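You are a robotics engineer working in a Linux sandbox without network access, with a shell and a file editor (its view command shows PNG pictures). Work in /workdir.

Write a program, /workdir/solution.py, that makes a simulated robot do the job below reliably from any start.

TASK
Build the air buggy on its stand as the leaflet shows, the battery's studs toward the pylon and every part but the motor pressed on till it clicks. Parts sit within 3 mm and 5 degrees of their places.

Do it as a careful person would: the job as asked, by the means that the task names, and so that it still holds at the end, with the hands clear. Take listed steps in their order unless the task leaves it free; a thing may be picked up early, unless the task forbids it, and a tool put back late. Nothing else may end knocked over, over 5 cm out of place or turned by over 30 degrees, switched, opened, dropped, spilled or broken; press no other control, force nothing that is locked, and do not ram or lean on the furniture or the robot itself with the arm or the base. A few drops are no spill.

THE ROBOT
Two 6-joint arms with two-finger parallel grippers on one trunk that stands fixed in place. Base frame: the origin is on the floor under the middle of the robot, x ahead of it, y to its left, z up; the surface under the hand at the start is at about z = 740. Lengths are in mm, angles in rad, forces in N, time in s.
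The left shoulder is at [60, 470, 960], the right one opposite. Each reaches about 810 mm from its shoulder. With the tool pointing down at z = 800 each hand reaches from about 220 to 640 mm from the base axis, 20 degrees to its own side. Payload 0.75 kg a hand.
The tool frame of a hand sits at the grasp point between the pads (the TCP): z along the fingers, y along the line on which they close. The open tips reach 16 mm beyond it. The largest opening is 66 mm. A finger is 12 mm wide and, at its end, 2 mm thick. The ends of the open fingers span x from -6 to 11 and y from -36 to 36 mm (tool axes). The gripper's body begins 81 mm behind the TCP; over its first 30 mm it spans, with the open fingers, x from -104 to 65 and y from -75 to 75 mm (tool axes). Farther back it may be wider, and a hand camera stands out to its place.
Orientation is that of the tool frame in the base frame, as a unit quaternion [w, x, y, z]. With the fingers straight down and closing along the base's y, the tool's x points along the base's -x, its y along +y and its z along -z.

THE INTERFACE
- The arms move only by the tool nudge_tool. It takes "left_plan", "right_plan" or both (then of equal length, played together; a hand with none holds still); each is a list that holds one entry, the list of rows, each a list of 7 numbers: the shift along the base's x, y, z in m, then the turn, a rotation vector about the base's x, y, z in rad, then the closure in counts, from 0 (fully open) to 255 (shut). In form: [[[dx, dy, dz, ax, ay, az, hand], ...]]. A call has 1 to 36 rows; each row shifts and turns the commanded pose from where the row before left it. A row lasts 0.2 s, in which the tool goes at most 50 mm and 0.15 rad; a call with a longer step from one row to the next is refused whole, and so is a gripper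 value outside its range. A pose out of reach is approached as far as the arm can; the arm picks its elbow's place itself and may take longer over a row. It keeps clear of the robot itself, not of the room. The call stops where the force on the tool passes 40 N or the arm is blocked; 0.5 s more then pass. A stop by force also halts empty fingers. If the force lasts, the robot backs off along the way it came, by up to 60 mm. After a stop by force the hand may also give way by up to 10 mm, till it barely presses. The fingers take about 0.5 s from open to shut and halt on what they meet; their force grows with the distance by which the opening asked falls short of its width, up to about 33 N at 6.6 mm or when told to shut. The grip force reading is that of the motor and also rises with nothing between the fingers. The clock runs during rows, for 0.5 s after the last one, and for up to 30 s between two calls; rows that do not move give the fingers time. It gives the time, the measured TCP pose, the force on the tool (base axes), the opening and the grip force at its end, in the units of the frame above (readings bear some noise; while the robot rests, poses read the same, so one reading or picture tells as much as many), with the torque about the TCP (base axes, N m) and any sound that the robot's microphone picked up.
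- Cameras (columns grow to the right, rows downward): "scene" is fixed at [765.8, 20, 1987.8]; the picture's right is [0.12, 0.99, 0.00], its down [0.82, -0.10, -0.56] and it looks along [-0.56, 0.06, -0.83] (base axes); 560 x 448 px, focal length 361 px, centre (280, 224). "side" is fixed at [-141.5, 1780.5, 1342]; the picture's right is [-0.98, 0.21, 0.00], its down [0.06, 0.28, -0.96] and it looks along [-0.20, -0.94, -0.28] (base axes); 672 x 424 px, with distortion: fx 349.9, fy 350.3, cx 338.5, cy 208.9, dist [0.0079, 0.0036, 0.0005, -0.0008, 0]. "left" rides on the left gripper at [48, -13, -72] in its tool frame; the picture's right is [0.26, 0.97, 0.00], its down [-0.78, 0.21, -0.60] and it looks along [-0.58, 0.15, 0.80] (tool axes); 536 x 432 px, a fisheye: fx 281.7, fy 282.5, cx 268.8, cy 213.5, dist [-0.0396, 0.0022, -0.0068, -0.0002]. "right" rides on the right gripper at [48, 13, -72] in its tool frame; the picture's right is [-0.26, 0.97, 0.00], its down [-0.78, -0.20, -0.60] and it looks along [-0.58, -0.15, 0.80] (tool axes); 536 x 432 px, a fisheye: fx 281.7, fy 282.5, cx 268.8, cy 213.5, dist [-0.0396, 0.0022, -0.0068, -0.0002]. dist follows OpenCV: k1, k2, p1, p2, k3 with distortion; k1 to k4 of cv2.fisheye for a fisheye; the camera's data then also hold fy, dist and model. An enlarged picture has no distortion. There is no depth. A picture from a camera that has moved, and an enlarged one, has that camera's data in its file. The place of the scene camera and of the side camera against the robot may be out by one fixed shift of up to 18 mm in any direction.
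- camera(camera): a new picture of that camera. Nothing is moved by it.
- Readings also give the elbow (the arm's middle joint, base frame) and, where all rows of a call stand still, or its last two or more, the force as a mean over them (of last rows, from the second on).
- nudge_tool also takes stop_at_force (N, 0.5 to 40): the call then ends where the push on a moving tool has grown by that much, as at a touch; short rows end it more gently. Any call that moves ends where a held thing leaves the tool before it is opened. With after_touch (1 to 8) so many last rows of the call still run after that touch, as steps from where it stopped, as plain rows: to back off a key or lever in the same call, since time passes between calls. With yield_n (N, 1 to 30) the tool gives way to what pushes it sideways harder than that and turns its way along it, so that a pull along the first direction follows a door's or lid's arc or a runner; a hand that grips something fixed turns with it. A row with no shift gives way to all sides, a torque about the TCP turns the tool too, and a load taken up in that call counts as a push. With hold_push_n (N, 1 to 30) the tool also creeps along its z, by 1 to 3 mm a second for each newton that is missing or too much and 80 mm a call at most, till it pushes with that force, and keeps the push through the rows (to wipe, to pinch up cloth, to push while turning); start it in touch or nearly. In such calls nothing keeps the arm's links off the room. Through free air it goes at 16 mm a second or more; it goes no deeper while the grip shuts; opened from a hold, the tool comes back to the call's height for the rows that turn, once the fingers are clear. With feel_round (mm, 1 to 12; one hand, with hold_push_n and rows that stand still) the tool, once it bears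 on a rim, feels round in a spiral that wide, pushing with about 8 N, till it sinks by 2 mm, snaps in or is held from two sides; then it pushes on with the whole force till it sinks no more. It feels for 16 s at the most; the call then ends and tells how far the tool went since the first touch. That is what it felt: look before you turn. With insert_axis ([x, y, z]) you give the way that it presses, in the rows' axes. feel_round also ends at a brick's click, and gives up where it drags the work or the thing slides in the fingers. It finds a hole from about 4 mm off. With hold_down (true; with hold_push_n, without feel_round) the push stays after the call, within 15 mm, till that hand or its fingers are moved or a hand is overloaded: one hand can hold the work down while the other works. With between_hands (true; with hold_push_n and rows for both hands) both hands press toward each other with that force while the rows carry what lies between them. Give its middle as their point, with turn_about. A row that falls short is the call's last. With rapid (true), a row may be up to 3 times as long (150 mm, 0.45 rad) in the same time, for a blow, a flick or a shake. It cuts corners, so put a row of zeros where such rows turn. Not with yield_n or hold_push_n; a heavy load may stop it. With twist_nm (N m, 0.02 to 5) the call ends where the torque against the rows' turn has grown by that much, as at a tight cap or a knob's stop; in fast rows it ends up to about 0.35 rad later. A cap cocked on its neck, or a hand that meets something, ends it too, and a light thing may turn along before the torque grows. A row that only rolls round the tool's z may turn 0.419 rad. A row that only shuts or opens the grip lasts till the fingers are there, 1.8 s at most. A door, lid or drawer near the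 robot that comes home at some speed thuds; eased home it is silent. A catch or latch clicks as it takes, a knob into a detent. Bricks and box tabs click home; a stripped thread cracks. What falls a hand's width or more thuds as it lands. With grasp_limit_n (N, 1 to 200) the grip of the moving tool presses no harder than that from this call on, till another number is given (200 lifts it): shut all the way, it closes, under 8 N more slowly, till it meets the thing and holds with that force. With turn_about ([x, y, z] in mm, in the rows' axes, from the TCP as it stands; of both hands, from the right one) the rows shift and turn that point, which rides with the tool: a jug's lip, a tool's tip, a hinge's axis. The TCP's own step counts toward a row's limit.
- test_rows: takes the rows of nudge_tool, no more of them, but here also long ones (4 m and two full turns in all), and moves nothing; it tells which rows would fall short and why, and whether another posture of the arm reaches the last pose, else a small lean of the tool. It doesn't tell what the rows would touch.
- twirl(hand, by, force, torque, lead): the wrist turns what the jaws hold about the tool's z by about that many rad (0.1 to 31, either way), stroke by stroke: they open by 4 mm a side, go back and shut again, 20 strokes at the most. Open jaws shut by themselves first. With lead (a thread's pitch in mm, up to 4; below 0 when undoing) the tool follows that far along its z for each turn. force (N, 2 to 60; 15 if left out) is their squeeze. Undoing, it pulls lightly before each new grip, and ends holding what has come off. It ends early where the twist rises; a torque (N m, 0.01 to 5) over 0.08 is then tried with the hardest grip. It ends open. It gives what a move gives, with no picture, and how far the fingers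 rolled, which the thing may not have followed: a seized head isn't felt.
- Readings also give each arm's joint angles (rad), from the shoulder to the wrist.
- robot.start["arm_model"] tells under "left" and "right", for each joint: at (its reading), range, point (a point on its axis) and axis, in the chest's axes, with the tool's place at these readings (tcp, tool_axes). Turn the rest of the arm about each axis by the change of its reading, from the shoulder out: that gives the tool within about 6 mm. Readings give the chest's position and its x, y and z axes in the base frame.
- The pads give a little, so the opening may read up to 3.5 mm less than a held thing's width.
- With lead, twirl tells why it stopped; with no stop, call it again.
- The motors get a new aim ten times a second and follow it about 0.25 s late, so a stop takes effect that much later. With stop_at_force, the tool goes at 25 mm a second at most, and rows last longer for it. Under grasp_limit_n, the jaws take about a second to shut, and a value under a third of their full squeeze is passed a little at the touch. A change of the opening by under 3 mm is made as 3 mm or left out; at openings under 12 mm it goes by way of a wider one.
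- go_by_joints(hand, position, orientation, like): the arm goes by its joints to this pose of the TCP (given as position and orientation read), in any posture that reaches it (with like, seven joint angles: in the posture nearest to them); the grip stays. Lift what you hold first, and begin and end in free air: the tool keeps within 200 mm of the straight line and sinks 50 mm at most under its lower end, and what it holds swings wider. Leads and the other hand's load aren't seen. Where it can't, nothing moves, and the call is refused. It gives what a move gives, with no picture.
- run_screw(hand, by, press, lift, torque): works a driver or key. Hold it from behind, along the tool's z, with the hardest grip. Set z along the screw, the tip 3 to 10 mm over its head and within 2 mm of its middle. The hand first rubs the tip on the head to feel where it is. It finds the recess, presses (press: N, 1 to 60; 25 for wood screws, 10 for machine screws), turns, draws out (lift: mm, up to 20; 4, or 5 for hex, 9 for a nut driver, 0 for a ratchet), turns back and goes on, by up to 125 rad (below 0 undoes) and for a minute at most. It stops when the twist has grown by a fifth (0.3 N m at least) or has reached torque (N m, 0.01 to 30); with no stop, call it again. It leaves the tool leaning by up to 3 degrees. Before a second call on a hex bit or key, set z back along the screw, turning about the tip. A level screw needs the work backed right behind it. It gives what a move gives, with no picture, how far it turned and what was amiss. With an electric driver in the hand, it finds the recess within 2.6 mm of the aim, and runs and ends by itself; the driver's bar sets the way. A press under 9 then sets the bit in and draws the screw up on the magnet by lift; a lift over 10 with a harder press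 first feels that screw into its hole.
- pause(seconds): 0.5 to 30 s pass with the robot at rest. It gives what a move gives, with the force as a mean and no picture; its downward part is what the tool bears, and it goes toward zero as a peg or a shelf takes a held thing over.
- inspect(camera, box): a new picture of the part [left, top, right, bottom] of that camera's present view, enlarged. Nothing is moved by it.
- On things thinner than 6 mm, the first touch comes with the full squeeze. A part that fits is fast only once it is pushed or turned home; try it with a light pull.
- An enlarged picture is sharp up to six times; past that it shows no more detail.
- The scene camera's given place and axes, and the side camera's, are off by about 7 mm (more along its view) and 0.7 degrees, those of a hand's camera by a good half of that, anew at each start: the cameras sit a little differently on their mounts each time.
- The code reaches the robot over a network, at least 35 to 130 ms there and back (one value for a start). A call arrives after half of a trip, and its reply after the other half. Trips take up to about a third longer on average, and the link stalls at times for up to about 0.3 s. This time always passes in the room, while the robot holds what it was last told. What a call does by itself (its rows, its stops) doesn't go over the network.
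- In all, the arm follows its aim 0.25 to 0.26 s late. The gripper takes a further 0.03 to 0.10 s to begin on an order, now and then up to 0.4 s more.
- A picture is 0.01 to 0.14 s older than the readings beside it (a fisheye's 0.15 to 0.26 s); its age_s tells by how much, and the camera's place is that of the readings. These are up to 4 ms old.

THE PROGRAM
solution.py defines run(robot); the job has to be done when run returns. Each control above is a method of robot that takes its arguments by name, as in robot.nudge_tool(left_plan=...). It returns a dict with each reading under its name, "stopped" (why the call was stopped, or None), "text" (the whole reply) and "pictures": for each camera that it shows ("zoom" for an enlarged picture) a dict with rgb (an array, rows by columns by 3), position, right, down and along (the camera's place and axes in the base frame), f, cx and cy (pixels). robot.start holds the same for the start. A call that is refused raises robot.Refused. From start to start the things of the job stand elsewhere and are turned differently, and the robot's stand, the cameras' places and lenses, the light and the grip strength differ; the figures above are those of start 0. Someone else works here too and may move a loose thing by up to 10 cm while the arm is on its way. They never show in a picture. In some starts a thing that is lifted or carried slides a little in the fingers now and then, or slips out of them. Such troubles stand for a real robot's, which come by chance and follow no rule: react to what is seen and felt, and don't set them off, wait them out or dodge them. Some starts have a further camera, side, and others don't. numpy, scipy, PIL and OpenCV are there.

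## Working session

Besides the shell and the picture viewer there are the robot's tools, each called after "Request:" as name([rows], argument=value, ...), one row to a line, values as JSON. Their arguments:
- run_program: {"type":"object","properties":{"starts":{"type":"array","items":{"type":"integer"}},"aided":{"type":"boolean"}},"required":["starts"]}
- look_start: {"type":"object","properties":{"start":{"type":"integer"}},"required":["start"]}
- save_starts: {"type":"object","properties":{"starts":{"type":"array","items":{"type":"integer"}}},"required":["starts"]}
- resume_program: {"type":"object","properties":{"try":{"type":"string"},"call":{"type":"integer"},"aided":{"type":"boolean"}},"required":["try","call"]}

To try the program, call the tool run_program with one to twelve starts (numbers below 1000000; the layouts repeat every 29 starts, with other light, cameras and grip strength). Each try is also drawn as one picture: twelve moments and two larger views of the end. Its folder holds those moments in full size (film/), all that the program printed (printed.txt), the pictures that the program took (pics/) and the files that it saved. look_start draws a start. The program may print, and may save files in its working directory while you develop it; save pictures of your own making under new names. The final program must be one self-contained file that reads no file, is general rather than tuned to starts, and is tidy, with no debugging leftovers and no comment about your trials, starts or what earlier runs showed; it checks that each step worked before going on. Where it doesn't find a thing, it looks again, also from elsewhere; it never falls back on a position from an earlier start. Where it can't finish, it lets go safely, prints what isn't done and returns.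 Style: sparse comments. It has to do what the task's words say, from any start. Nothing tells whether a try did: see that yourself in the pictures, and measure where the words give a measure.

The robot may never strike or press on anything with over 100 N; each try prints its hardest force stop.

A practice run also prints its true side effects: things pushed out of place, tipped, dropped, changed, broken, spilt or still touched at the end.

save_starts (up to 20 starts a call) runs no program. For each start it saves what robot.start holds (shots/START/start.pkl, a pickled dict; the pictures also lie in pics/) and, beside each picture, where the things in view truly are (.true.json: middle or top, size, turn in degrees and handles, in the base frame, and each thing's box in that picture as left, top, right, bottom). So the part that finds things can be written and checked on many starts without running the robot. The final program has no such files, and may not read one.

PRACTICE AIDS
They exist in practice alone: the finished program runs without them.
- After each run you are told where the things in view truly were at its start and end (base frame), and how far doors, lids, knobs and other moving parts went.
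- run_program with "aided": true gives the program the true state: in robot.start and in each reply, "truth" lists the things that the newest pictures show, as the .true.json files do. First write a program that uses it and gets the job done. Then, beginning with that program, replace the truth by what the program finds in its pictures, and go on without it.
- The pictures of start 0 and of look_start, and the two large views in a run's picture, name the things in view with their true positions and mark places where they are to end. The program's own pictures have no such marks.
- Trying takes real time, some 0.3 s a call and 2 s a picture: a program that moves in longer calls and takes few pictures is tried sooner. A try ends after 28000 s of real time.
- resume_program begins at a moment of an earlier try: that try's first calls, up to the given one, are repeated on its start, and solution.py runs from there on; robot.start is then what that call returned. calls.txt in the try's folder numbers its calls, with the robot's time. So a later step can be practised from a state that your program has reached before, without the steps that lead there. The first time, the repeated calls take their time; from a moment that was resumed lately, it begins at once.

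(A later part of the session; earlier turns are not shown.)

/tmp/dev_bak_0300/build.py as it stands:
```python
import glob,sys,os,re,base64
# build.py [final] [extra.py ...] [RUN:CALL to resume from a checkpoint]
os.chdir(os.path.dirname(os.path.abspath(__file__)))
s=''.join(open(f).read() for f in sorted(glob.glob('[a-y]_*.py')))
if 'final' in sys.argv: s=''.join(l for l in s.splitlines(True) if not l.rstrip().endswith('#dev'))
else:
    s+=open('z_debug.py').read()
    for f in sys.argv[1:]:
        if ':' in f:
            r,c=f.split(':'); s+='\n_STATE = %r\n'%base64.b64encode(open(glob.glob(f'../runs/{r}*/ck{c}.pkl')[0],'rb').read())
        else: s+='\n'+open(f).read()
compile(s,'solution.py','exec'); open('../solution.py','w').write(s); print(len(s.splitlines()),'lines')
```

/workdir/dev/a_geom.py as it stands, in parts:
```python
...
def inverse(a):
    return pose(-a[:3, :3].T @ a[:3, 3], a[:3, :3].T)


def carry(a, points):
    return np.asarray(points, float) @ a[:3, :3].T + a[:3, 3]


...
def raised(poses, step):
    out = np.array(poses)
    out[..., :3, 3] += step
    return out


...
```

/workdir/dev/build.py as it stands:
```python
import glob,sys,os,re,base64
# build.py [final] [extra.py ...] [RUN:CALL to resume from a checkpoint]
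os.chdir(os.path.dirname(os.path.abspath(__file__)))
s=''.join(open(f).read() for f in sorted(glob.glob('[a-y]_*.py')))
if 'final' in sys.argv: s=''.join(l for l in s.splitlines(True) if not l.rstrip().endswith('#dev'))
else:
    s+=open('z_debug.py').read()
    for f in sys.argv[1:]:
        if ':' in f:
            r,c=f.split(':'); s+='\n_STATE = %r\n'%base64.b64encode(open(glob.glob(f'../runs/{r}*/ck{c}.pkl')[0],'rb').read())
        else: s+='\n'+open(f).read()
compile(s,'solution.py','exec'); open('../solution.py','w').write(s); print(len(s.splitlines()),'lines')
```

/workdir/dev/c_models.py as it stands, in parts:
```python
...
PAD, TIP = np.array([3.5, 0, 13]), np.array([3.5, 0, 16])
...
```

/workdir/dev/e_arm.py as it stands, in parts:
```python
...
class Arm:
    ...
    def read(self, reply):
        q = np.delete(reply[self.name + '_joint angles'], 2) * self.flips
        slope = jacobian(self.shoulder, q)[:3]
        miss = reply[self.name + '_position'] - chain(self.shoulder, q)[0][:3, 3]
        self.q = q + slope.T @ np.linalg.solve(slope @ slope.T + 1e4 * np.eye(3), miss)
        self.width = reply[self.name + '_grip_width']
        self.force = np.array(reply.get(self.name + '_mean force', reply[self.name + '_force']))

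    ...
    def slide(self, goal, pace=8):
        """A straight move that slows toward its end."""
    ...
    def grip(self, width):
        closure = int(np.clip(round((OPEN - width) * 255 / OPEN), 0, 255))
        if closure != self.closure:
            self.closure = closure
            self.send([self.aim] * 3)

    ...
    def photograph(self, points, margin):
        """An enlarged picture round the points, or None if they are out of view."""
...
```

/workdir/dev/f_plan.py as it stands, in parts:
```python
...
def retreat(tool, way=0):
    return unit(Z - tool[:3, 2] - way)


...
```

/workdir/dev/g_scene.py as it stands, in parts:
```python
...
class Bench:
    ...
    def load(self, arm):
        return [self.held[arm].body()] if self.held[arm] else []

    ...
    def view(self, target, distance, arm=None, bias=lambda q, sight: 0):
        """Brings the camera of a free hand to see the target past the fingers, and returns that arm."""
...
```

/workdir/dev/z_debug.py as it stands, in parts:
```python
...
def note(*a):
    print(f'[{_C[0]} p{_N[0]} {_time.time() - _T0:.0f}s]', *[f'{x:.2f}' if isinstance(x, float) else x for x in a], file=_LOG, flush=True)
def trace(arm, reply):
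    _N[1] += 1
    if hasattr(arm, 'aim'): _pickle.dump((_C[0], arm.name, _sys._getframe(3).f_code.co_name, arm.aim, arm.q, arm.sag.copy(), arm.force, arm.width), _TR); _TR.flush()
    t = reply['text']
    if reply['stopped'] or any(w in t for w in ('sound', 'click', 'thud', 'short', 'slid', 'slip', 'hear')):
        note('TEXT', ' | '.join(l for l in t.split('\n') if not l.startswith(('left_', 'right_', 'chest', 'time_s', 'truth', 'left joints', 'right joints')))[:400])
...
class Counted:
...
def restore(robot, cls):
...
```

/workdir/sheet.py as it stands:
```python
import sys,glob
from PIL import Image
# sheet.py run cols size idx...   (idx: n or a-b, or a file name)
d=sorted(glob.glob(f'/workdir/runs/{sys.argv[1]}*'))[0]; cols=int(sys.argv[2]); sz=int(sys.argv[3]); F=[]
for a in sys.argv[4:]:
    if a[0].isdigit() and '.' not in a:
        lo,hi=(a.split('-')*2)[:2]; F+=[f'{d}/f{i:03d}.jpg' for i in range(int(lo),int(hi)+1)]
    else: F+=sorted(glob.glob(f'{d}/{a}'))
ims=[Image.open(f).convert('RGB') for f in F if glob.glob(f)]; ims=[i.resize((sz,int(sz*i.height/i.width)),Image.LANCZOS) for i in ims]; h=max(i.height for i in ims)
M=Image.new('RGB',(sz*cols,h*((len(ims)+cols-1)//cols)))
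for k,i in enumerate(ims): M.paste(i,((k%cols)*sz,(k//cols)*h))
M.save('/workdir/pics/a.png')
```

View /workdir/pics/a.png

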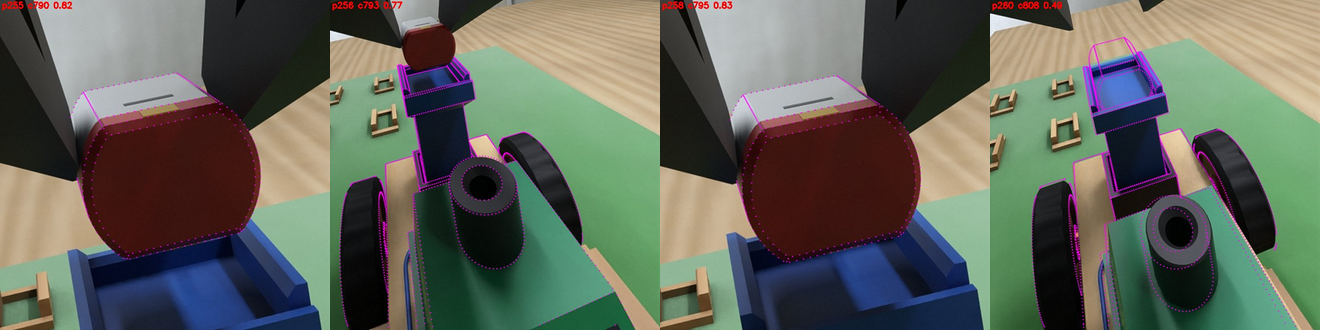

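```bash
cd /workdir/dev; cat tr.py | head -20; cat > x_peek.txt <<'E'
def run(robot):
    b = restore(Counted(robot), _Builder); left, arm = b.arms
    for a in b.arms: a.read(robot.start)
    arm.aim, arm.sag, arm.closure, arm.side = _AIM, _SAG, 255, np.array([-1., 1, 1, 0, 0, 0])
    left.aim, left.lost = left.q, True
    b.park = lambda a: None
    target = carry(b.chassis, [0, 62, 54])
    b.view(target, 230, left, lambda q, sight: 40 * (sight[:, 2] + 0.56) ** 2 * 10 + 10 * (1 + sight[:, 1]))
    def snap(name):
        for a in b.arms:
            p = a.photograph([target], 26)
            cv2.imwrite(f'{name}{a.name[0]}.jpg', np.ascontiguousarray(p.rgb[::-1, ::-1, ::-1]))
        note(name, arm.width, carry(inverse(b.chassis) @ arm.tool, TIP), (arm.aim - arm.q) * 1e3, arm.force)
    snap('s0')
    arm.grip(arm.width + 6.5); snap('s1')
    clear = raised(arm.tool, 12 * retreat(arm.tool, -Z))
    arm.slide(clear, 4); snap('s2')
    arm.slide(raised(clear, 8 * retreat(clear))); snap('s3')
E
python - <<'E'
import pickle
f=open('/workdir/runs/050_start90/trace.pkl','rb')
while True:
    r=pickle.load(f)
    if r[0]==803: open('/workdir/dev/x_l.txt','w').write(f'_AIM=np.array({r[3].tolist()}); _SAG=np.array({r[5].tolist()})\n'); break
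E
python build.py 050_start90:770 x_l.txt x_peek.txt
```

```text
import sys,pickle,glob
exec(open('/workdir/dev/lib.py').read().replace("os.path.dirname(os.path.abspath(__file__))","'/workdir/dev'"))
def load_trace(run):
    f=open(sorted(glob.glob(f'/workdir/runs/{run}*'))[0]+'/trace.pkl','rb'); out=[]
    while True:
        try: out.append(pickle.load(f))
        except EOFError: return out
SH={'left':np.array([60,470,960.]),'right':np.array([60,-470,960.])}
if __name__=='__main__':
    a,b=map(int,sys.argv[2].split('-'))
    for c,name,caller,aim,q,sag,force,width in load_trace(sys.argv[1]):
        if a<=c<=b:
            A,Q=chain(SH[name],aim)[0],chain(SH[name],q)[0]
            print(c,name[0],caller[:8].ljust(8),Q[:3,3].round(1),'lag',((aim-q)*1e3).round(1),'sag',(sag*1e3).round(0),force.round(0),width)
2067 lines
```

Request:
resume_program(try="050_start90", call=803)

```text
start 90: the program ran to its end; ended at 1518 s after 24 calls; force stops 0; side effects: none; picture: runs/051_start90/film.png
truly, at the start (base frame, mm): buggy motor middle [500.0, -130.0, 780.0], turned 0.0 degrees; buggy wheel middle [385.0, 277.0, 786.0], turned -90.0 degrees; buggy wheel middle [385.0, 201.0, 786.0], turned -90.0 degrees; buggy wheel middle [447.0, 277.0, 786.0], turned -90.0 degrees; buggy wheel middle [447.0, 201.0, 786.0], turned -90.0 degrees; motor pylon middle [570.0, -140.0, 791.0], turned -90.0 degrees; motor clamp middle [500.0, -215.0, 773.0], turned -90.0 degrees; buggy propeller middle [570.0, -220.0, 785.0], turned -90.0 degrees; purple block battery middle [425.0, -145.0, 774.0], turned -90.0 degrees; buggy cab middle [550.0, 240.0, 788.0], turned -90.0 degrees; roof beacon middle [435.0, -225.0, 783.0], turned -90.0 degrees; buggy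 switch middle [365.0, -140.0, 780.0], turned -90.0 degrees; buggy bumper middle [370.0, -215.0, 772.0], turned 0.0 degrees; buggy chassis middle [480.0, 18.0, 795.0], turned -90.0 degrees; front right axle middle [448.0, -33.0, 787.0], turned to 0.0 degrees (shut 0.0, open 360.0); air buggy board middle [475.0, 25.0, 768.0], turned -90.0 degrees
truly, at the end (base frame, mm): buggy motor middle [480.0, 91.0, 852.0], turned -1.0 degrees; buggy wheel middle [517.0, -33.0, 787.0], turned 90.0 degrees; buggy wheel middle [443.0, 82.0, 787.0], turned 90.0 degrees; buggy wheel middle [443.0, -34.0, 787.0], turned -90.0 degrees; buggy wheel middle [517.0, 83.0, 787.0], turned -90.0 degrees; motor pylon middle [480.0, 86.0, 824.0], turned -91.0 degrees; motor clamp middle [500.0, -215.0, 773.0], turned -90.0 degrees; buggy propeller middle [570.0, -220.0, 785.0], turned -90.0 degrees; purple block battery middle [480.0, 24.0, 806.0], turned -91.0 degrees; buggy cab middle [480.0, 24.0, 821.0], turned -90.0 degrees; roof beacon middle [435.0, -225.0, 783.0], turned -90.0 degrees; buggy switch middle [480.0, -30.0, 812.0], turned 91.0 degrees; buggy bumper middle [480.0, -65.0, 804.0], turned 90.0 degrees; rear right axle middle [448.0, 82.0, 787.0], turned to 6.8 degrees (shut 0.0, open 360.0); buggy chassis middle [480.0, 18.0, 795.0], turned -90.0 degrees; air buggy board middle [475.0, 25.0, 768.0], turned -90.0 degrees
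truly, parts that move: front right axle turns from 0 (shut) to 360 (open) degrees: 0 at the start, 0 to 13.7 on the way, 12.6 at the end; front left axle turns from 0 (shut) to 360 (open) degrees: -12.7 at the start, -12.7 to -12.5 on the way, -12.5 at the end; rear right axle turns from 0 (shut) to 360 (open) degrees: 6.8 at the start, 6.8 to 6.8 on the way, 6.8 at the end
```

```bash
cd /workdir; ./lg2 051; python sheet.py 051 4 340 's?l.jpg' 's?r.jpg'
```

```text
[779 p0 591s] s0 18.30 [1.2 63.66 58.22] [-4.89 -6.34 -0.03 -1.57 1.27 -2.01] [-0.23 0.41 4.99]
[784 p0 595s] s1 25.00 [2.48 62.55 57.93] [-1.74 -6.56 -1.79 -6.59 1.63 -1.01] [1.13 1.05 4.45]
[789 p0 598s] s2 25.40 [0.94 59.28 64.56] [-3.51 -44.07 1.48 5.33 -2.32 -3.15] [5.69 5.1 -2.97]
[794 p0 600s] s3 25.40 [1.31 55.95 73.49] [-3.22 -47.95 8.47 7.87 -8.54 -8.46] [5.07 5.13 -2.87]
```

View /workdir/pics/a.png

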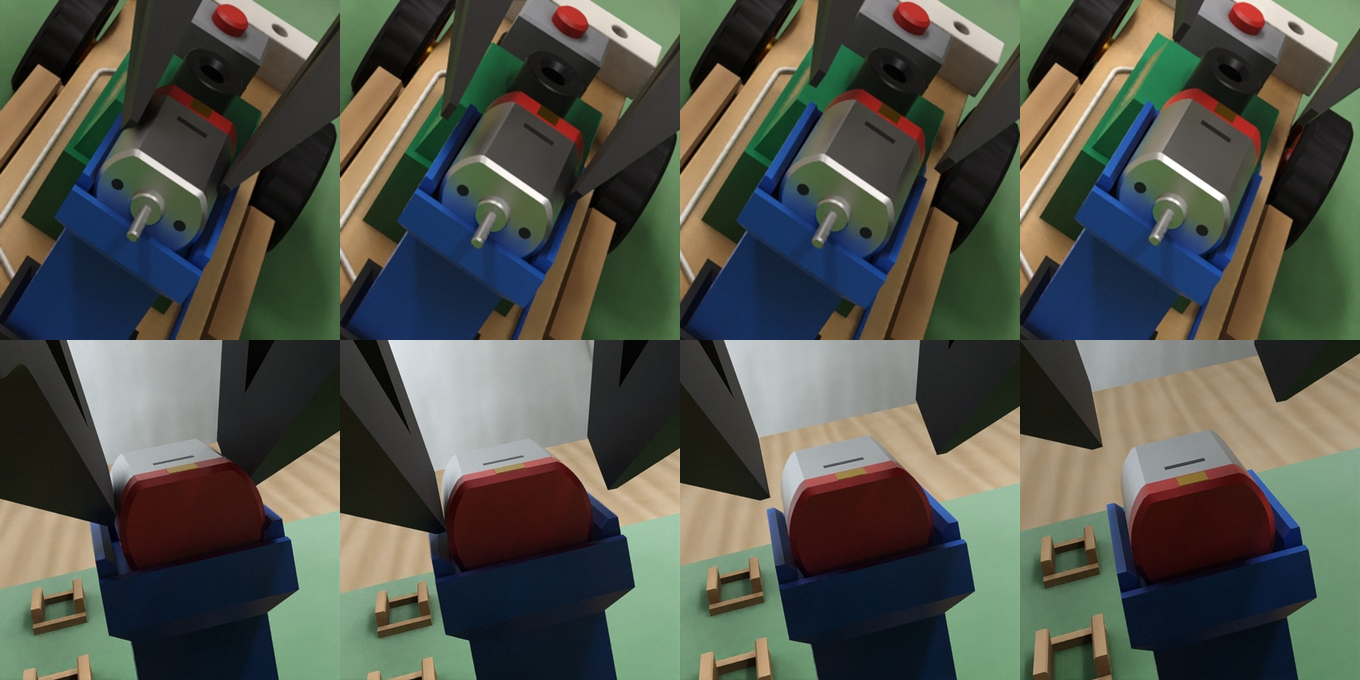

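```bash
cd /workdir; ls; ls dev
```

```text
dev
ed
lg
lg2
mont.py
odd.py
pics
raw.py
runs
sheet.py
shots
show.py
solution.py
start0
stats.py
tab.py
a_geom.py
b_vision.py
build.py
c_models.py
d_kin.py
dims.py
dry.py
e_arm.py
f_plan.py
g_scene.py
good_041.txt
h_job.py
lib.py
look.py
offline.py
old
plot.py
rest_test.py
sub.py
tr.py
why.py
x_drop.txt
x_jam.txt
x_keys.txt
x_l.txt
x_late.txt
x_peek.txt
x_prop.txt
x_ramp.txt
x_see.txt
x_up.txt
z_debug.py
```

```bash
cd /workdir/dev; cat h_job.py
```

```text
# ---------------------------------------------------------------- handling the parts

def alike(a, b, shift, tilt):
    step = gap(a, b)
    return size(step[:3]) < shift and size(step[3:]) < tilt * DEG


def hover(kind, way):
    """The step from a part's seat to where it waits while both are looked at."""
    return 6 * Z * (not kind.way[2]) - way * (kind.travel + (18 if kind in (CAB, CLAMP) else 9))


class Builder(Bench):

    def seats(self, kind):
        taken = [part.at[:3, 3] for part in self.mounted if part.kind is kind]
        return [seat for seat in kind.seats if all(size(seat[:3, 3] - t) > 10 for t in taken)]

    def free_spots(self, spots, radius):
        room = Shape([lathe([(radius, 0), (radius, 30)], sides=12, plain=True)])
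        return [s for s in carry(self.stand, spots) if clearance([(room, pose(s))], self.things(), 15) >= 15]

    def clearings(self, kind):
        """A few free spots on the mat, those within both arms' reach first."""
        spots = self.free_spots(corners((-115, -90), range(-150, 200, 25), [MAT]), kind.shape.radius)
        return sorted(spots, key=lambda s: max(size(s - arm.base) for arm in self.arms))[:5:2]

    def steadying(self, arm, kind, seat):
        """How the arm can hold the work: by the board, in line with a wheel's push, or else by the cab."""
        if kind is WHEEL:
            line = (inverse(self.stand) @ seat)[1, 3]
            spots = self.free_spots(corners((-125, -95, 100), line + np.arange(-90, 91, 30), [MAT]), 5)
            costs = ((carry(inverse(self.stand), spots)[:, 1] - line) / 45) ** 2
        else:
            spots, costs = [carry(self.chassis, BEACON.seats[0][:3, 3])], [0]
        return Bearing(arm, spots, costs, self.floor, self.obstacles())

    def plan(self, kind, holder, onward=True):
        """The part, and the first move on its way to a seat; or None.

        Where no chain of grips leads there, or none is asked for, the part is to be let go as nearly upright as can be.
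        """
        parts = [self.held[holder]] if holder else [part for part in self.loose if part.kind is kind]
        starts = [holder.tool @ p.at if holder else p.at for p in parts]
        mistrust = (max(0, size(parts[0].slid) - 4) / 1.2) ** 2 + 30 * (parts[0].jams > 1)
        held, helpers = holder and (holder, inverse(parts[0].at), holder.width + 1, mistrust), {}

        def hindrance(arm, tool, width, start, seat):
            way = 0 if seat is None else seat[:3, :3] @ kind.way
            if seat is not None and min(abs(width - site[2]) for site in kind.sites) > 2:
                return np.inf
            least = (0.8 if seat is None else 0.1) - 0.8 * bool(holder)
            cost = crowding(tool, width + (7 if seat is None else 2.5), self.obstacles(parts[start]), least, way)
            if seat is not None and not kind.way[2] and np.isfinite(cost):
                cost = max(cost, crowding(raised(tool, hover(kind, way)), width, self.obstacles(parts[start]), 3, way))
            cost += 4 * sum(name == arm.name and alike(tool, failed, 12, 20) for name, failed in self.shunned)
            if seat is not None and kind.steady and np.isfinite(cost):
                cost += (max(0, abs(np.cross(tool[:3, 3] - arm.base, way)[2]) - 460) / 22) ** 2
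                key = arm, round(seat[1, 3])
                if key not in helpers:
                    helpers[key] = self.steadying(arm.partner, kind, seat)
                cost += helpers[key].beside(balls(arm, tool, width + 8))[0]
            return cost

        seats, spots, best = [self.chassis @ seat for seat in self.seats(kind)], self.clearings(kind), (np.inf, None)
        stable = [r for r in rests(kind) if np.abs(kind.twins[:, :3, :3] @ r[2, :3]).max() > 0.95
                  and (kind not in (SWITCH, BEACON) or abs(r[2, 2]) < 0.5)]
        for lying, enough in (([], 11), ([r for r in stable if uprightness(kind, r) > 0.95], 30), (stable, np.inf)) if onward else ():
            stops = [raised(yaw @ rest, spot) for spot in spots for rest in lying for yaw in YAWS[::2]]
            best = min(best, first_move(self.arms, kind, grips(kind, lying is stable), starts, stops, seats, np.zeros(len(seats)),
                                        self.floor, hindrance, held), key=lambda o: o[0])
            if best[0] < enough:
                note('plan', kind.name, float(best[0]))  #dev
                return parts[best[1][0]], *best[1][1:5], 'seat' if best[1][5] else 'rest'
        leaning = grounded(kind, tumbles(kind)[:700, :3, :3])
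        tolls = np.tile([20 * np.arccos(min(uprightness(kind, at), 1)) for at in leaning], len(spots[:2]))
        ends = [raised(at, spot) for spot in spots[:2] for at in leaning]
        _, move = first_move(self.arms, kind, grips(kind, True), starts, [], ends, tolls, self.floor,
                             lambda *hold: hindrance(*hold[:4], None), held)
        return move and (parts[move[0]], *move[1:5], 'fall')

    # ------------------------------------------------------------ looking

    def refit(self, picture, kind, at, doubt, screens, still=False):
        """The part's pose as the picture shows it near the given one, or None."""
        if not picture:
            return None
        guesses = at @ turns(Y, 36)[np.arange(-6, 6)] if kind is PROPELLER else at
        fit = Fit(picture, kind.shape, screens, least=2 * kind.shape.radius)
        score, found = best_fit(fit, guesses, doubt, 4 if kind is PROPELLER else 24, 0.6, still)
        note('part', kind.name, score, gap(at, found) / [1, 1, 1, DEG, DEG, DEG])  #dev
        return found if score > 0.48 else None

    def see_loose(self, arm, part):
        """Brings the part's pose up to date, and tells whether it lay about as thought."""
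        before, picture, screens = part.at, arm.photograph(part.points(), 10), self.things(part) + self.hands()
        at = self.refit(picture, part.kind, before, spread((3, 3, 1.5), (2.2, 2.2, 4)), screens)
        if at is None:
            self.lose(part)
        part.at = at
        if part.kind is WHEEL:
            part.read_hub(picture, at, screens)
        return alike(before, part.at, 6, 8)

    def see_held(self, arm):
        """Brings the held part's pose up to date, and tells whether it lay about as thought."""
        part = self.held[arm]
        picture, before = arm.photograph(carry(arm.tool, part.points()), 9), part.at
        pivot = lever(arm.tool @ pose(PAD), carry(arm.tool, before[:3, 3]))
        doubt = pivot @ spread((2, 0.5, 2), (1.5, 6, 1.5)) @ pivot.T
        screens = [(a.fingers(False), a.tool) for a in self.arms] + self.things()
        at = self.refit(picture, part.kind, arm.tool @ before, doubt, screens, part.seen) if arm.width > 3 else None
        if at is None:
            part.unseen += 1
            raise Trouble(f'the {part.kind.name} is not in the fingers as it should be')
        part.at, part.seen, part.unseen = inverse(arm.tool) @ at, True, 0
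        part.slid = part.slid + carry(part.at @ inverse(before), PAD) - PAD
        if part.kind is WHEEL:
            part.read_hub(picture, at, screens)
        return alike(before, part.at, 2.5, 4)

    def see_buggy(self, arm, near):
        points = carry(self.chassis, self.buggy.at)
        picture = arm.photograph(points[size(points - near) < 85], 3)
        score, at = self.fit_buggy(picture, spread((2, 2, 0.7), (0.7, 0.5, 1.5)))
        note('buggy', score, picture and gap(self.stand, at) / [1, 1, 1, DEG, DEG, DEG])  #dev
        self.in_doubt = score < 0.34
        if self.in_doubt:
            raise Trouble('the buggy is not where it was')
        self.chassis = at

    def check_seat(self, arm, part, rest):
        """Makes sure that the part sits in its place on the rest of the buggy, now that the hand is off it."""
        kind, middle = part.kind, carry(self.chassis, part.middle())
        for viewer in itertools.chain([arm], self.views(middle, 215, 3)):
            with contextlib.suppress(Trouble):
                self.see_buggy(viewer, middle)
                place = self.chassis @ part.at
                picture = viewer.photograph(carry(self.chassis, part.points()), 9)
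                at = self.refit(picture, kind, place, spread(1.5, 2.5), [(rest, self.chassis), *self.hands()])
                if at is not None and size(gap(at, place)[:3]) < 2.5 and size((at - place)[:3, :3] @ kind.way) < 6 * DEG:
                    return
        self.mounted.remove(part)
        self.buggy, self.lost_at = rest, middle
        raise Trouble(f'the {kind.name} does not sit in its place')

    # ------------------------------------------------------------ taking and setting down

    def way_out(self, kind, at):
        """The direction in which a part in this pose comes free of the buggy."""
        for seat in self.seats(kind):
            off = inverse(self.chassis @ seat) @ at
            if size(off[:3, 3] + kind.way * kind.travel / 2) < kind.travel / 2 + 2 and off[:3, :3] @ kind.way @ kind.way > 0.9:
                return -(self.chassis @ seat)[:3, :3] @ kind.way
        ways = [Z, *(unit(yaw[:3, 0] + rise * Z) for rise in (1, 0.15) for yaw in YAWS[::3])]
        rooms = [sum(max(0, clearance([(kind.shape, raised(at, d * way))], [(self.buggy, self.chassis)], 1.5)) for d in (4, 8, 12, 16, 24))
                 for way in ways]
        return ways[np.argmax(np.array(rooms) > max(rooms) - 1.6)]

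    def approach(self, arm, tool, width):
        self.park(arm.partner)
        arm.grip(width + 24)
        self.travel(arm, raised(tool, 40 * retreat(tool)))

    def grasp(self, arm, tool, width):
        arm.grip(width + 8)
        arm.slide(raised(tool, 14 * retreat(tool)))
        arm.settle(raised(tool, 14 * retreat(tool)), across=1.2, along=3, way=retreat(tool))
        arm.slide(raised(tool, 1.5 * retreat(tool)), 3)
        arm.settle(tool, across=0.7, along=0.8, tries=7)
        arm.grip(0)
        note('shut', arm.width, width, arm.miss(tool, PAD) / [1, 1, 1, DEG, DEG, DEG])  #dev

    def pick(self, part, arm, tool, width):
        grip = inverse(part.at) @ tool
        self.approach(arm, tool, width)
        if not self.see_loose(arm, part):
            return
        self.grasp(arm, part.at @ grip, width)
        if abs(arm.width + 1.3 - width) > 2.7:
            part.sure = False
            arm.grip(max(width, arm.width) + 8)
            raise Trouble(f'the fingers missed the {part.kind.name}')
        self.loose.remove(part)
        free = raised(arm.tool, 14 * self.way_out(part.kind, part.at))
        part.at, self.held[arm] = inverse(arm.tool) @ part.at, part
        part.slid, part.seen, part.unseen, part.jams = np.zeros(3), False, 0, 0
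        arm.slide(free, 3)
        arm.slide(raised(free, 12 * Z))
        self.see_held(arm)

    def let_go(self, arm, way=0):
        self.held[arm] = None
        arm.grip(arm.width + 6.5)
        self.withdraw(arm, way)

    def withdraw(self, arm, way=0):
        clear = raised(arm.tool, 12 * retreat(arm.tool, way))
        arm.slide(clear, 4)
        arm.slide(raised(clear, 28 * retreat(clear)))

    def set_down(self, arm, place, steady):
        """Sets the held part on the mat. One that may fall over, or that wasn't recognised, has to be found afresh."""
        part = self.held[arm]
        self.park(arm.partner)
        self.travel(arm, raised(place @ inverse(part.at), (14 if steady else 35) * Z))
        if steady and not self.see_held(arm):
            return
        goal = place @ inverse(part.at)
        if steady:
            arm.slide(raised(goal, 2.5 * Z), 3)
            arm.settle(raised(goal, -0.8 * Z), across=2, along=0.5, tries=4)
        else:
            arm.lower(goal)
        note('down', arm.miss(goal, PAD) / [1, 1, 1, DEG, DEG, DEG], arm.force)  #dev
        part.at = raised(place, (arm.tool @ part.at - place)[:3, 3] * [1, 1, 0])
        if steady:
            self.loose.append(part)
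        else:
            self.lost_at = part.middle()
        self.let_go(arm)

    def crowns(self, part):
        """A few points on top of the part, those near its middle and with room above them first."""
        grid = part.middle() + corners(*[np.arange(-24, 25, 4)] * 2, np.arange(30, -30, -0.5))
        inside = (part.kind.shape.distance(carry(inverse(part.at), grid)) < 0).reshape(169, -1)
        tops = grid.reshape(169, -1, 3)[np.arange(169), inside.argmax(1)][inside.any(1)]
        tops = tops[tops[:, 2] > np.median(tops[:, 2]) - 1]
        rooms = [min(12, *(room_at(top + height * Z, self.things(part)) - height / 3 for height in (5, 15, 25, 40))) for top in tops]
        return tops[np.argsort(size(tops - part.middle()) / 3 - rooms)[:4]]

    def drag(self, part):
        """Draws a part that no grip can get at into the open, with the shut fingertips on top of it."""
        middle, tops = part.middle(), self.crowns(part)

        def openness(step):
            rooms = [clearance([(part.kind.shape, raised(part.at, s * step + Z))], self.things(part), 25) for s in (0.2, 0.5, 1)]
            reach = min(size(middle + step - arm.base) for arm in self.arms)
            return rooms[2] + 10 * min(0.5, *rooms) - reach / 30 - abs(self.level(middle + step) - self.level(middle))

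        step = max((40 * yaw[:3, 0] for yaw in YAWS), key=lambda step: openness(step) + self.random.normal(0, 1.5))
        options = [(*Bearing(arm, tops, np.arange(len(tops)) / 2, self.floor, self.obstacles(part)).beside(
            balls(arm.partner, arm.partner.home, OPEN)), arm) for arm in self.arms]
        _, tool, arm = min(options, key=lambda o: o[0])
        note('drag', part.kind.name, step, tool is not None and carry(tool, TIP) - middle)  #dev
        self.park(arm.partner)
        self.steady(arm, tool, 4)
        pull = 2
        for _ in range(24):
            before = arm.tool
            left = (step - (before - tool)[:3, 3])[:2]
            if size(left) < 8:
                break
            arm.bear(np.r_[pull * unit(left), -3], TIP, tool)
            pull = np.clip(pull + 1 - size((arm.tool - before)[:2, 3]) / 3, 1, 10)
            note('dragging', (arm.tool - tool)[:3, 3], arm.force)  #dev
        self.loose.remove(part)
        self.lost_at = middle + step
        self.lift_off(arm)

    # ------------------------------------------------------------ pressing on

    def standoff(self, arm, tool):
        """The pose straight back from the given one that leaves the shut hand most room."""
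        other = balls(arm.partner, arm.partner.tool, arm.partner.width)

        def room(step):
            tools = [raised(tool, share * step) for share in (0.25, 0.5, 1)]
            rooms = [min(apart(balls(arm, t, 0), other), clearance([(hand(0), t)], self.obstacles(), 20)) for t in tools]
            rooms = np.nan_to_num(rooms, nan=-99)
            return min(16, rooms[-1], rooms.min() + 10)

        return raised(tool, max((25 * retreat(tool), -30 * tool[:3, 2], -60 * tool[:3, 2], 6 * retreat(tool)), key=room))

    def steady(self, arm, tool, force):
        """Bears down with the shut fingertips on what lies under them at the tool pose."""
        if tool is None:
            raise Trouble('a hand has no room to bear on the work')
        arm.grip(0)
        self.travel(arm, self.standoff(arm, raised(tool, 6 * Z)))
        arm.slide(raised(tool, 6 * Z), 5)
        arm.settle(raised(tool, 3 * Z), TIP, across=1, along=1.5)
        arm.settle(raised(tool, -1 * Z), TIP, across=2, along=1, tries=2)
        for share in (0.3, 1):
            arm.bear(-share * force * Z, TIP, tool)
        note('steady', arm.name, np.arccos(-tool[2, 2]) / DEG, arm.miss(tool, TIP) / [1, 1, 1, DEG, DEG, DEG], arm.force)  #dev

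    def lift_off(self, arm):
        arm.bear(0 * Z, TIP, arm.tool)
        clear = raised(arm.tool, 9 * retreat(arm.tool))
        arm.slide(clear, 4)
        arm.slide(self.standoff(arm, clear))

    def aim(self, arm, seat, short=0):
        """The tool pose that has the held part so many mm short of the seat."""
        part = self.held[arm]
        return self.chassis @ seat @ pose(-short * part.kind.way) @ inverse(part.at)

    def push_home(self, arm, seat):
        """Creeps into the lead-in and then presses harder and harder. Tells whether the part went home."""
        part, kind, clicks = self.held[arm], self.held[arm].kind, arm.clicks
        way, goal, depths = (self.chassis @ seat)[:3, :3] @ kind.way, self.aim(arm, seat), kind.shape.points @ kind.way
        nose, tail = carry(part.at, np.outer((depths.max(), depths.min()), kind.way))
        # Beyond the stand's ends, a push from above leans toward its middle, so that the buggy doesn't tip.
        lean = 0 if kind.steady or abs(seat[1, 3]) < 45 else -0.22 * np.sign(seat[1, 3]) * self.chassis[:3, 1]

        def short():
            return arm.miss(goal, nose)[:3] @ way

        def state():  #dev
            miss = arm.miss(goal, nose)  #dev
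            return miss[:3] @ way, miss[:3] - (miss[:3] @ way) * way, miss[3:] / DEG, arm.force  #dev

        stalls = lifts = 0
        try:
            for _ in range(60):
                before, aside = short(), size(np.cross(arm.miss(goal, nose)[:3], way))
                if stalls >= 2 and lifts < 3 and aside > 0.8 and kind.travel - 1.6 < before < kind.travel + 0.5:
                    # Caught on the rim: it draws back and lines up again.
                    note('rim', *state())  #dev
                    arm.settle(raised(goal, -way * (kind.travel + 1.5)), nose, way, tries=5)
                    stalls, lifts = 0, lifts + 1
                    continue
                if stalls >= (4 if before < kind.travel + 1.5 else 9) or before < (1 if kind is MOTOR else kind.travel - 3):
                    break
                waiting = aside > 0.6 and kind.travel < before < kind.travel + 2
                arm.correct(raised(goal, -way * (before - (0.2 if waiting else 1.5 + 0.3 * stalls))), nose, way, 1)
                note('in', *state())  #dev
                stalls = stalls + 1 if before - short() < 0.3 and not waiting else 0
            if short() > kind.travel + 1.5:
                return False
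            for force in (2, 3) if kind is MOTOR else (4, 7, 10, 13, 16, 18, 20, 22, 25, 28):
                if kind is WHEEL:
                    # A wheel's push is kept from lifting the chassis, and turns with it as far as the stand lets it.
                    down = np.clip(0.12 * force - 1.2 * arm.miss(goal, nose)[2], 0, 6)
                    yaw = 2 * DEG * np.sign(seat[0, 3] * seat[1, 3]) + gap(self.chassis, self.stand)[5]
                    arm.bear(force * way - down * Z, tail, shifted(goal, np.r_[0, 0, 0, yaw * Z] * (short() < kind.travel - 2)))
                else:
                    arm.bear(force * (way + lean), tail, goal)
                note('bear', force, *state())  #dev
                jammed = short() > 3.5 and force > (9 if short() > kind.travel - 2 else 15)
                if arm.clicks > clicks or jammed or short() < -9:
                    break
        except Stopped:
            pass
        if kind is MOTOR and short() < 2.3:
            return True
        with contextlib.suppress(Stopped):
            arm.bear(0 * way, nose, goal)
        note('seated', arm.clicks - clicks, *state())  #dev
        return arm.clicks > clicks

    def mount(self, arm, place):
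        part, kind, helper = self.held[arm], self.held[arm].kind, arm.partner
        seat = min(self.seats(kind), key=lambda s: size((self.chassis @ s - place)[:3, 3]))
        part.at, way = part.at @ inverse(place) @ self.chassis @ seat, (self.chassis @ seat)[:3, :3] @ kind.way
        self.park(helper)
        self.travel(arm, raised(self.aim(arm, seat), hover(kind, way)))
        self.see_buggy(arm, place[:3, 3])
        if not self.see_held(arm):
            return
        arm.slide(self.aim(arm, seat, kind.travel + 4.5), 3)
        if kind.steady:
            self.steady(helper, self.steadying(helper, kind, place).beside(balls(arm, self.aim(arm, seat), arm.width + 8))[1], kind.steady)
        self.see_buggy(arm, place[:3, 3])
        home, rest = self.see_held(arm) and self.push_home(arm, seat), self.buggy
        if home:
            part.at = seat
            self.mounted.append(part)
            self.buggy = joined([(CHASSIS.shape, pose())] + [p.body() for p in self.mounted])
            self.let_go(arm, way)
        else:
            part.sure, part.jams, short = False, part.jams + 1, arm.miss(self.aim(arm, seat), PAD)[:3] @ way
            arm.slide(raised(arm.tool, way * (short - kind.travel - 9)), 2)
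            if part.fallen and kind in (BATTERY, BUMPER) and short < 1.5:
                # These look much the same upside down, and then go in without a click.
                part.at, part.sure = part.at @ pose(kind.shape.middle, turn(Y * np.pi)) @ pose(-kind.shape.middle), True
        if kind.steady:
            self.lift_off(helper)
        if not home:
            raise Trouble(f'the {kind.name} did not go home')
        self.check_seat(arm, part, rest)

    def reseat(self):
        """Takes a buggy that has ridden up on its stand by one of its parts, and slides it back into its place."""
        options = []
        for part, arm in itertools.product([p for p in self.mounted if p.kind is not MOTOR], self.arms):
            frames, widths, costs = grips(part.kind, False)
            tools = self.chassis @ part.at @ frames
            costs = costs + effort(arm, tools, self.floor) + size(part.middle()[:2]) / 12
            options += [(costs[k] + crowding(tools[k], widths[k] + 7, self.obstacles(), 0.8), arm, tools[k], widths[k])
                        for k in np.argsort(costs)[:25]]
        cost, arm, tool, width = min(options, key=lambda o: o[0], default=[np.inf] * 4)
        if not np.isfinite(cost):
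            raise Trouble('no hand can get at the buggy')
        grip = inverse(self.chassis) @ tool
        self.approach(arm, tool, width)
        self.see_buggy(arm, tool[:3, 3])
        if not self.perched():
            return
        try:
            self.grasp(arm, self.chassis @ grip, width)
            goal = self.stand @ inverse(self.chassis) @ arm.tool
            for height in (max(arm.tool[2, 3] - goal[2, 3], 2), 0):
                arm.slide(raised(goal, height * Z), 2)
                arm.settle(raised(goal, height * Z), tries=4)
                note('reseat', arm.name, width, arm.miss(goal, PAD) / [1, 1, 1, DEG, DEG, DEG], arm.force)  #dev
        finally:
            arm.grip(width + 7)
        self.withdraw(arm)
        self.review()

    # ------------------------------------------------------------ the job

    def recover(self):
        """Brings both hands clear after a mishap, and finds out what they still hold."""
        for arm in self.arms:
            with contextlib.suppress(Trouble):
                arm.bear(0 * Z, TIP, arm.tool)
                if self.held[arm] and arm.width < 3:
                    self.held[arm], self.lost_at = None, arm.tool[:3, 3]
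                if clearance([(shape, arm.tool @ at) for shape, at in [(arm.fingers(), pose()), *self.load(arm)]], self.obstacles(), 8) < 8:
                    if self.held[arm]:
                        arm.slide(raised(arm.tool, 14 * self.way_out(self.held[arm].kind, arm.tool @ self.held[arm].at)), 3)
                    self.withdraw(arm)

    def take_stock(self, kind):
        """Clears up what is in doubt before a part of the kind is picked."""
        if self.lost_at is not None or not any(part.kind is kind for part in self.loose):
            self.review()
            self.search(self.stand[:3, 3] if self.lost_at is None else self.lost_at)
            self.lost_at = None
        for part in [part for part in self.loose if part.kind is kind and not part.sure]:
            if not self.examine(part):
                self.lose(part)

    def step(self, kind):
        """Takes a part one move further. Tells whether there is one to move."""
        holder = next((arm for arm in self.arms if self.held[arm]), None)
        if self.in_doubt:
            self.review()
        if not holder:
            self.take_stock(kind)
            if not any(part.kind is kind for part in self.loose):
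                return False
        move = self.plan(kind, holder, not holder or self.held[holder].unseen < 2)
        if not move:
            if holder:
                raise Trouble(f'there is no way to put the {kind.name} down')
            self.drag(next(part for part in self.loose if part.kind is kind))
            return True
        part, arm, tool, width, place, end = move
        note('do', arm.name[0] + ('P' if not holder else end[0].upper()) + str(round(np.arccos(-(place @ inverse(part.at) if holder else tool)[2, 2]) / DEG)))  #dev
        attempt = arm.name, place @ inverse(part.at) if holder else tool
        try:
            if not holder:
                self.pick(part, arm, tool, width)
            elif end == 'seat':
                self.mount(arm, place)
            else:
                self.set_down(arm, place, end == 'rest')
        except Trouble:
            self.shunned.append(attempt)
            raise
        return True

    def fit(self, kind):
        count, mishaps, reseats = len(self.mounted), 0, 0
        for _ in range(60):
            try:
                if self.perched() and reseats < 3 and not any(self.held.values()):
                    reseats += 1
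                    self.reseat()
                elif len(self.mounted) > count or not self.step(kind):
                    break
            except (Trouble, ValueError) as trouble:
                note('TROUBLE', trouble)  #dev
                mishaps += 1
                self.recover()
                if mishaps > 9 and len(self.mounted) == count:
                    raise
        if len(self.mounted) == count:
            raise Trouble(f'the {kind.name} ' + ('is not to be seen' if kind in self.missing() else 'does not get to its place'))

    def prepare(self):
        if self.stand is not None: return  #dev
        for arm in self.arms:
            arm.jump(arm.home)
        self.calibrate()
        for a in self.arms: note(a.name, a.offsets * 1e3, a.base, a.mount[:3, 3], a.sag * 1e3)  #dev
        note(self.chassis[:3, 3], turn_of(self.chassis[:3, :3]) / DEG)  #dev
        self.survey()
        note('missing', [k.name for k in self.missing()])  #dev
        if self.missing():
            self.search(self.stand[:3, 3])

    def finish(self):
        for arm in self.arms * 2:
            with contextlib.suppress(Trouble):
                move = self.held[arm] and self.plan(self.held[arm].kind, arm, False)
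                if move:
                    self.set_down(arm, move[4], False)
                self.park(arm)


def run(robot):
    builder = Builder(robot)
    try:
        builder.prepare()
        for kind in LEAFLET:
            if builder.mounted and LEAFLET.count(kind) == sum(p.kind is kind for p in builder.mounted): continue  #dev
            checkpoint(builder, kind.name)  #dev
            builder.fit(kind)
        note('DONE')  #dev
        if builder.perched():
            print('All parts are on, but the buggy does not sit level on its stand.')
    except Exception as trouble:
        note(__import__('traceback').format_exc())  #dev
        note('GAVE UP', trouble)  #dev
        print(f'Stopped because {trouble}. Not fitted:', ', '.join(kind.name for kind in LEAFLET[len(builder.mounted):]))
    builder.finish()
```

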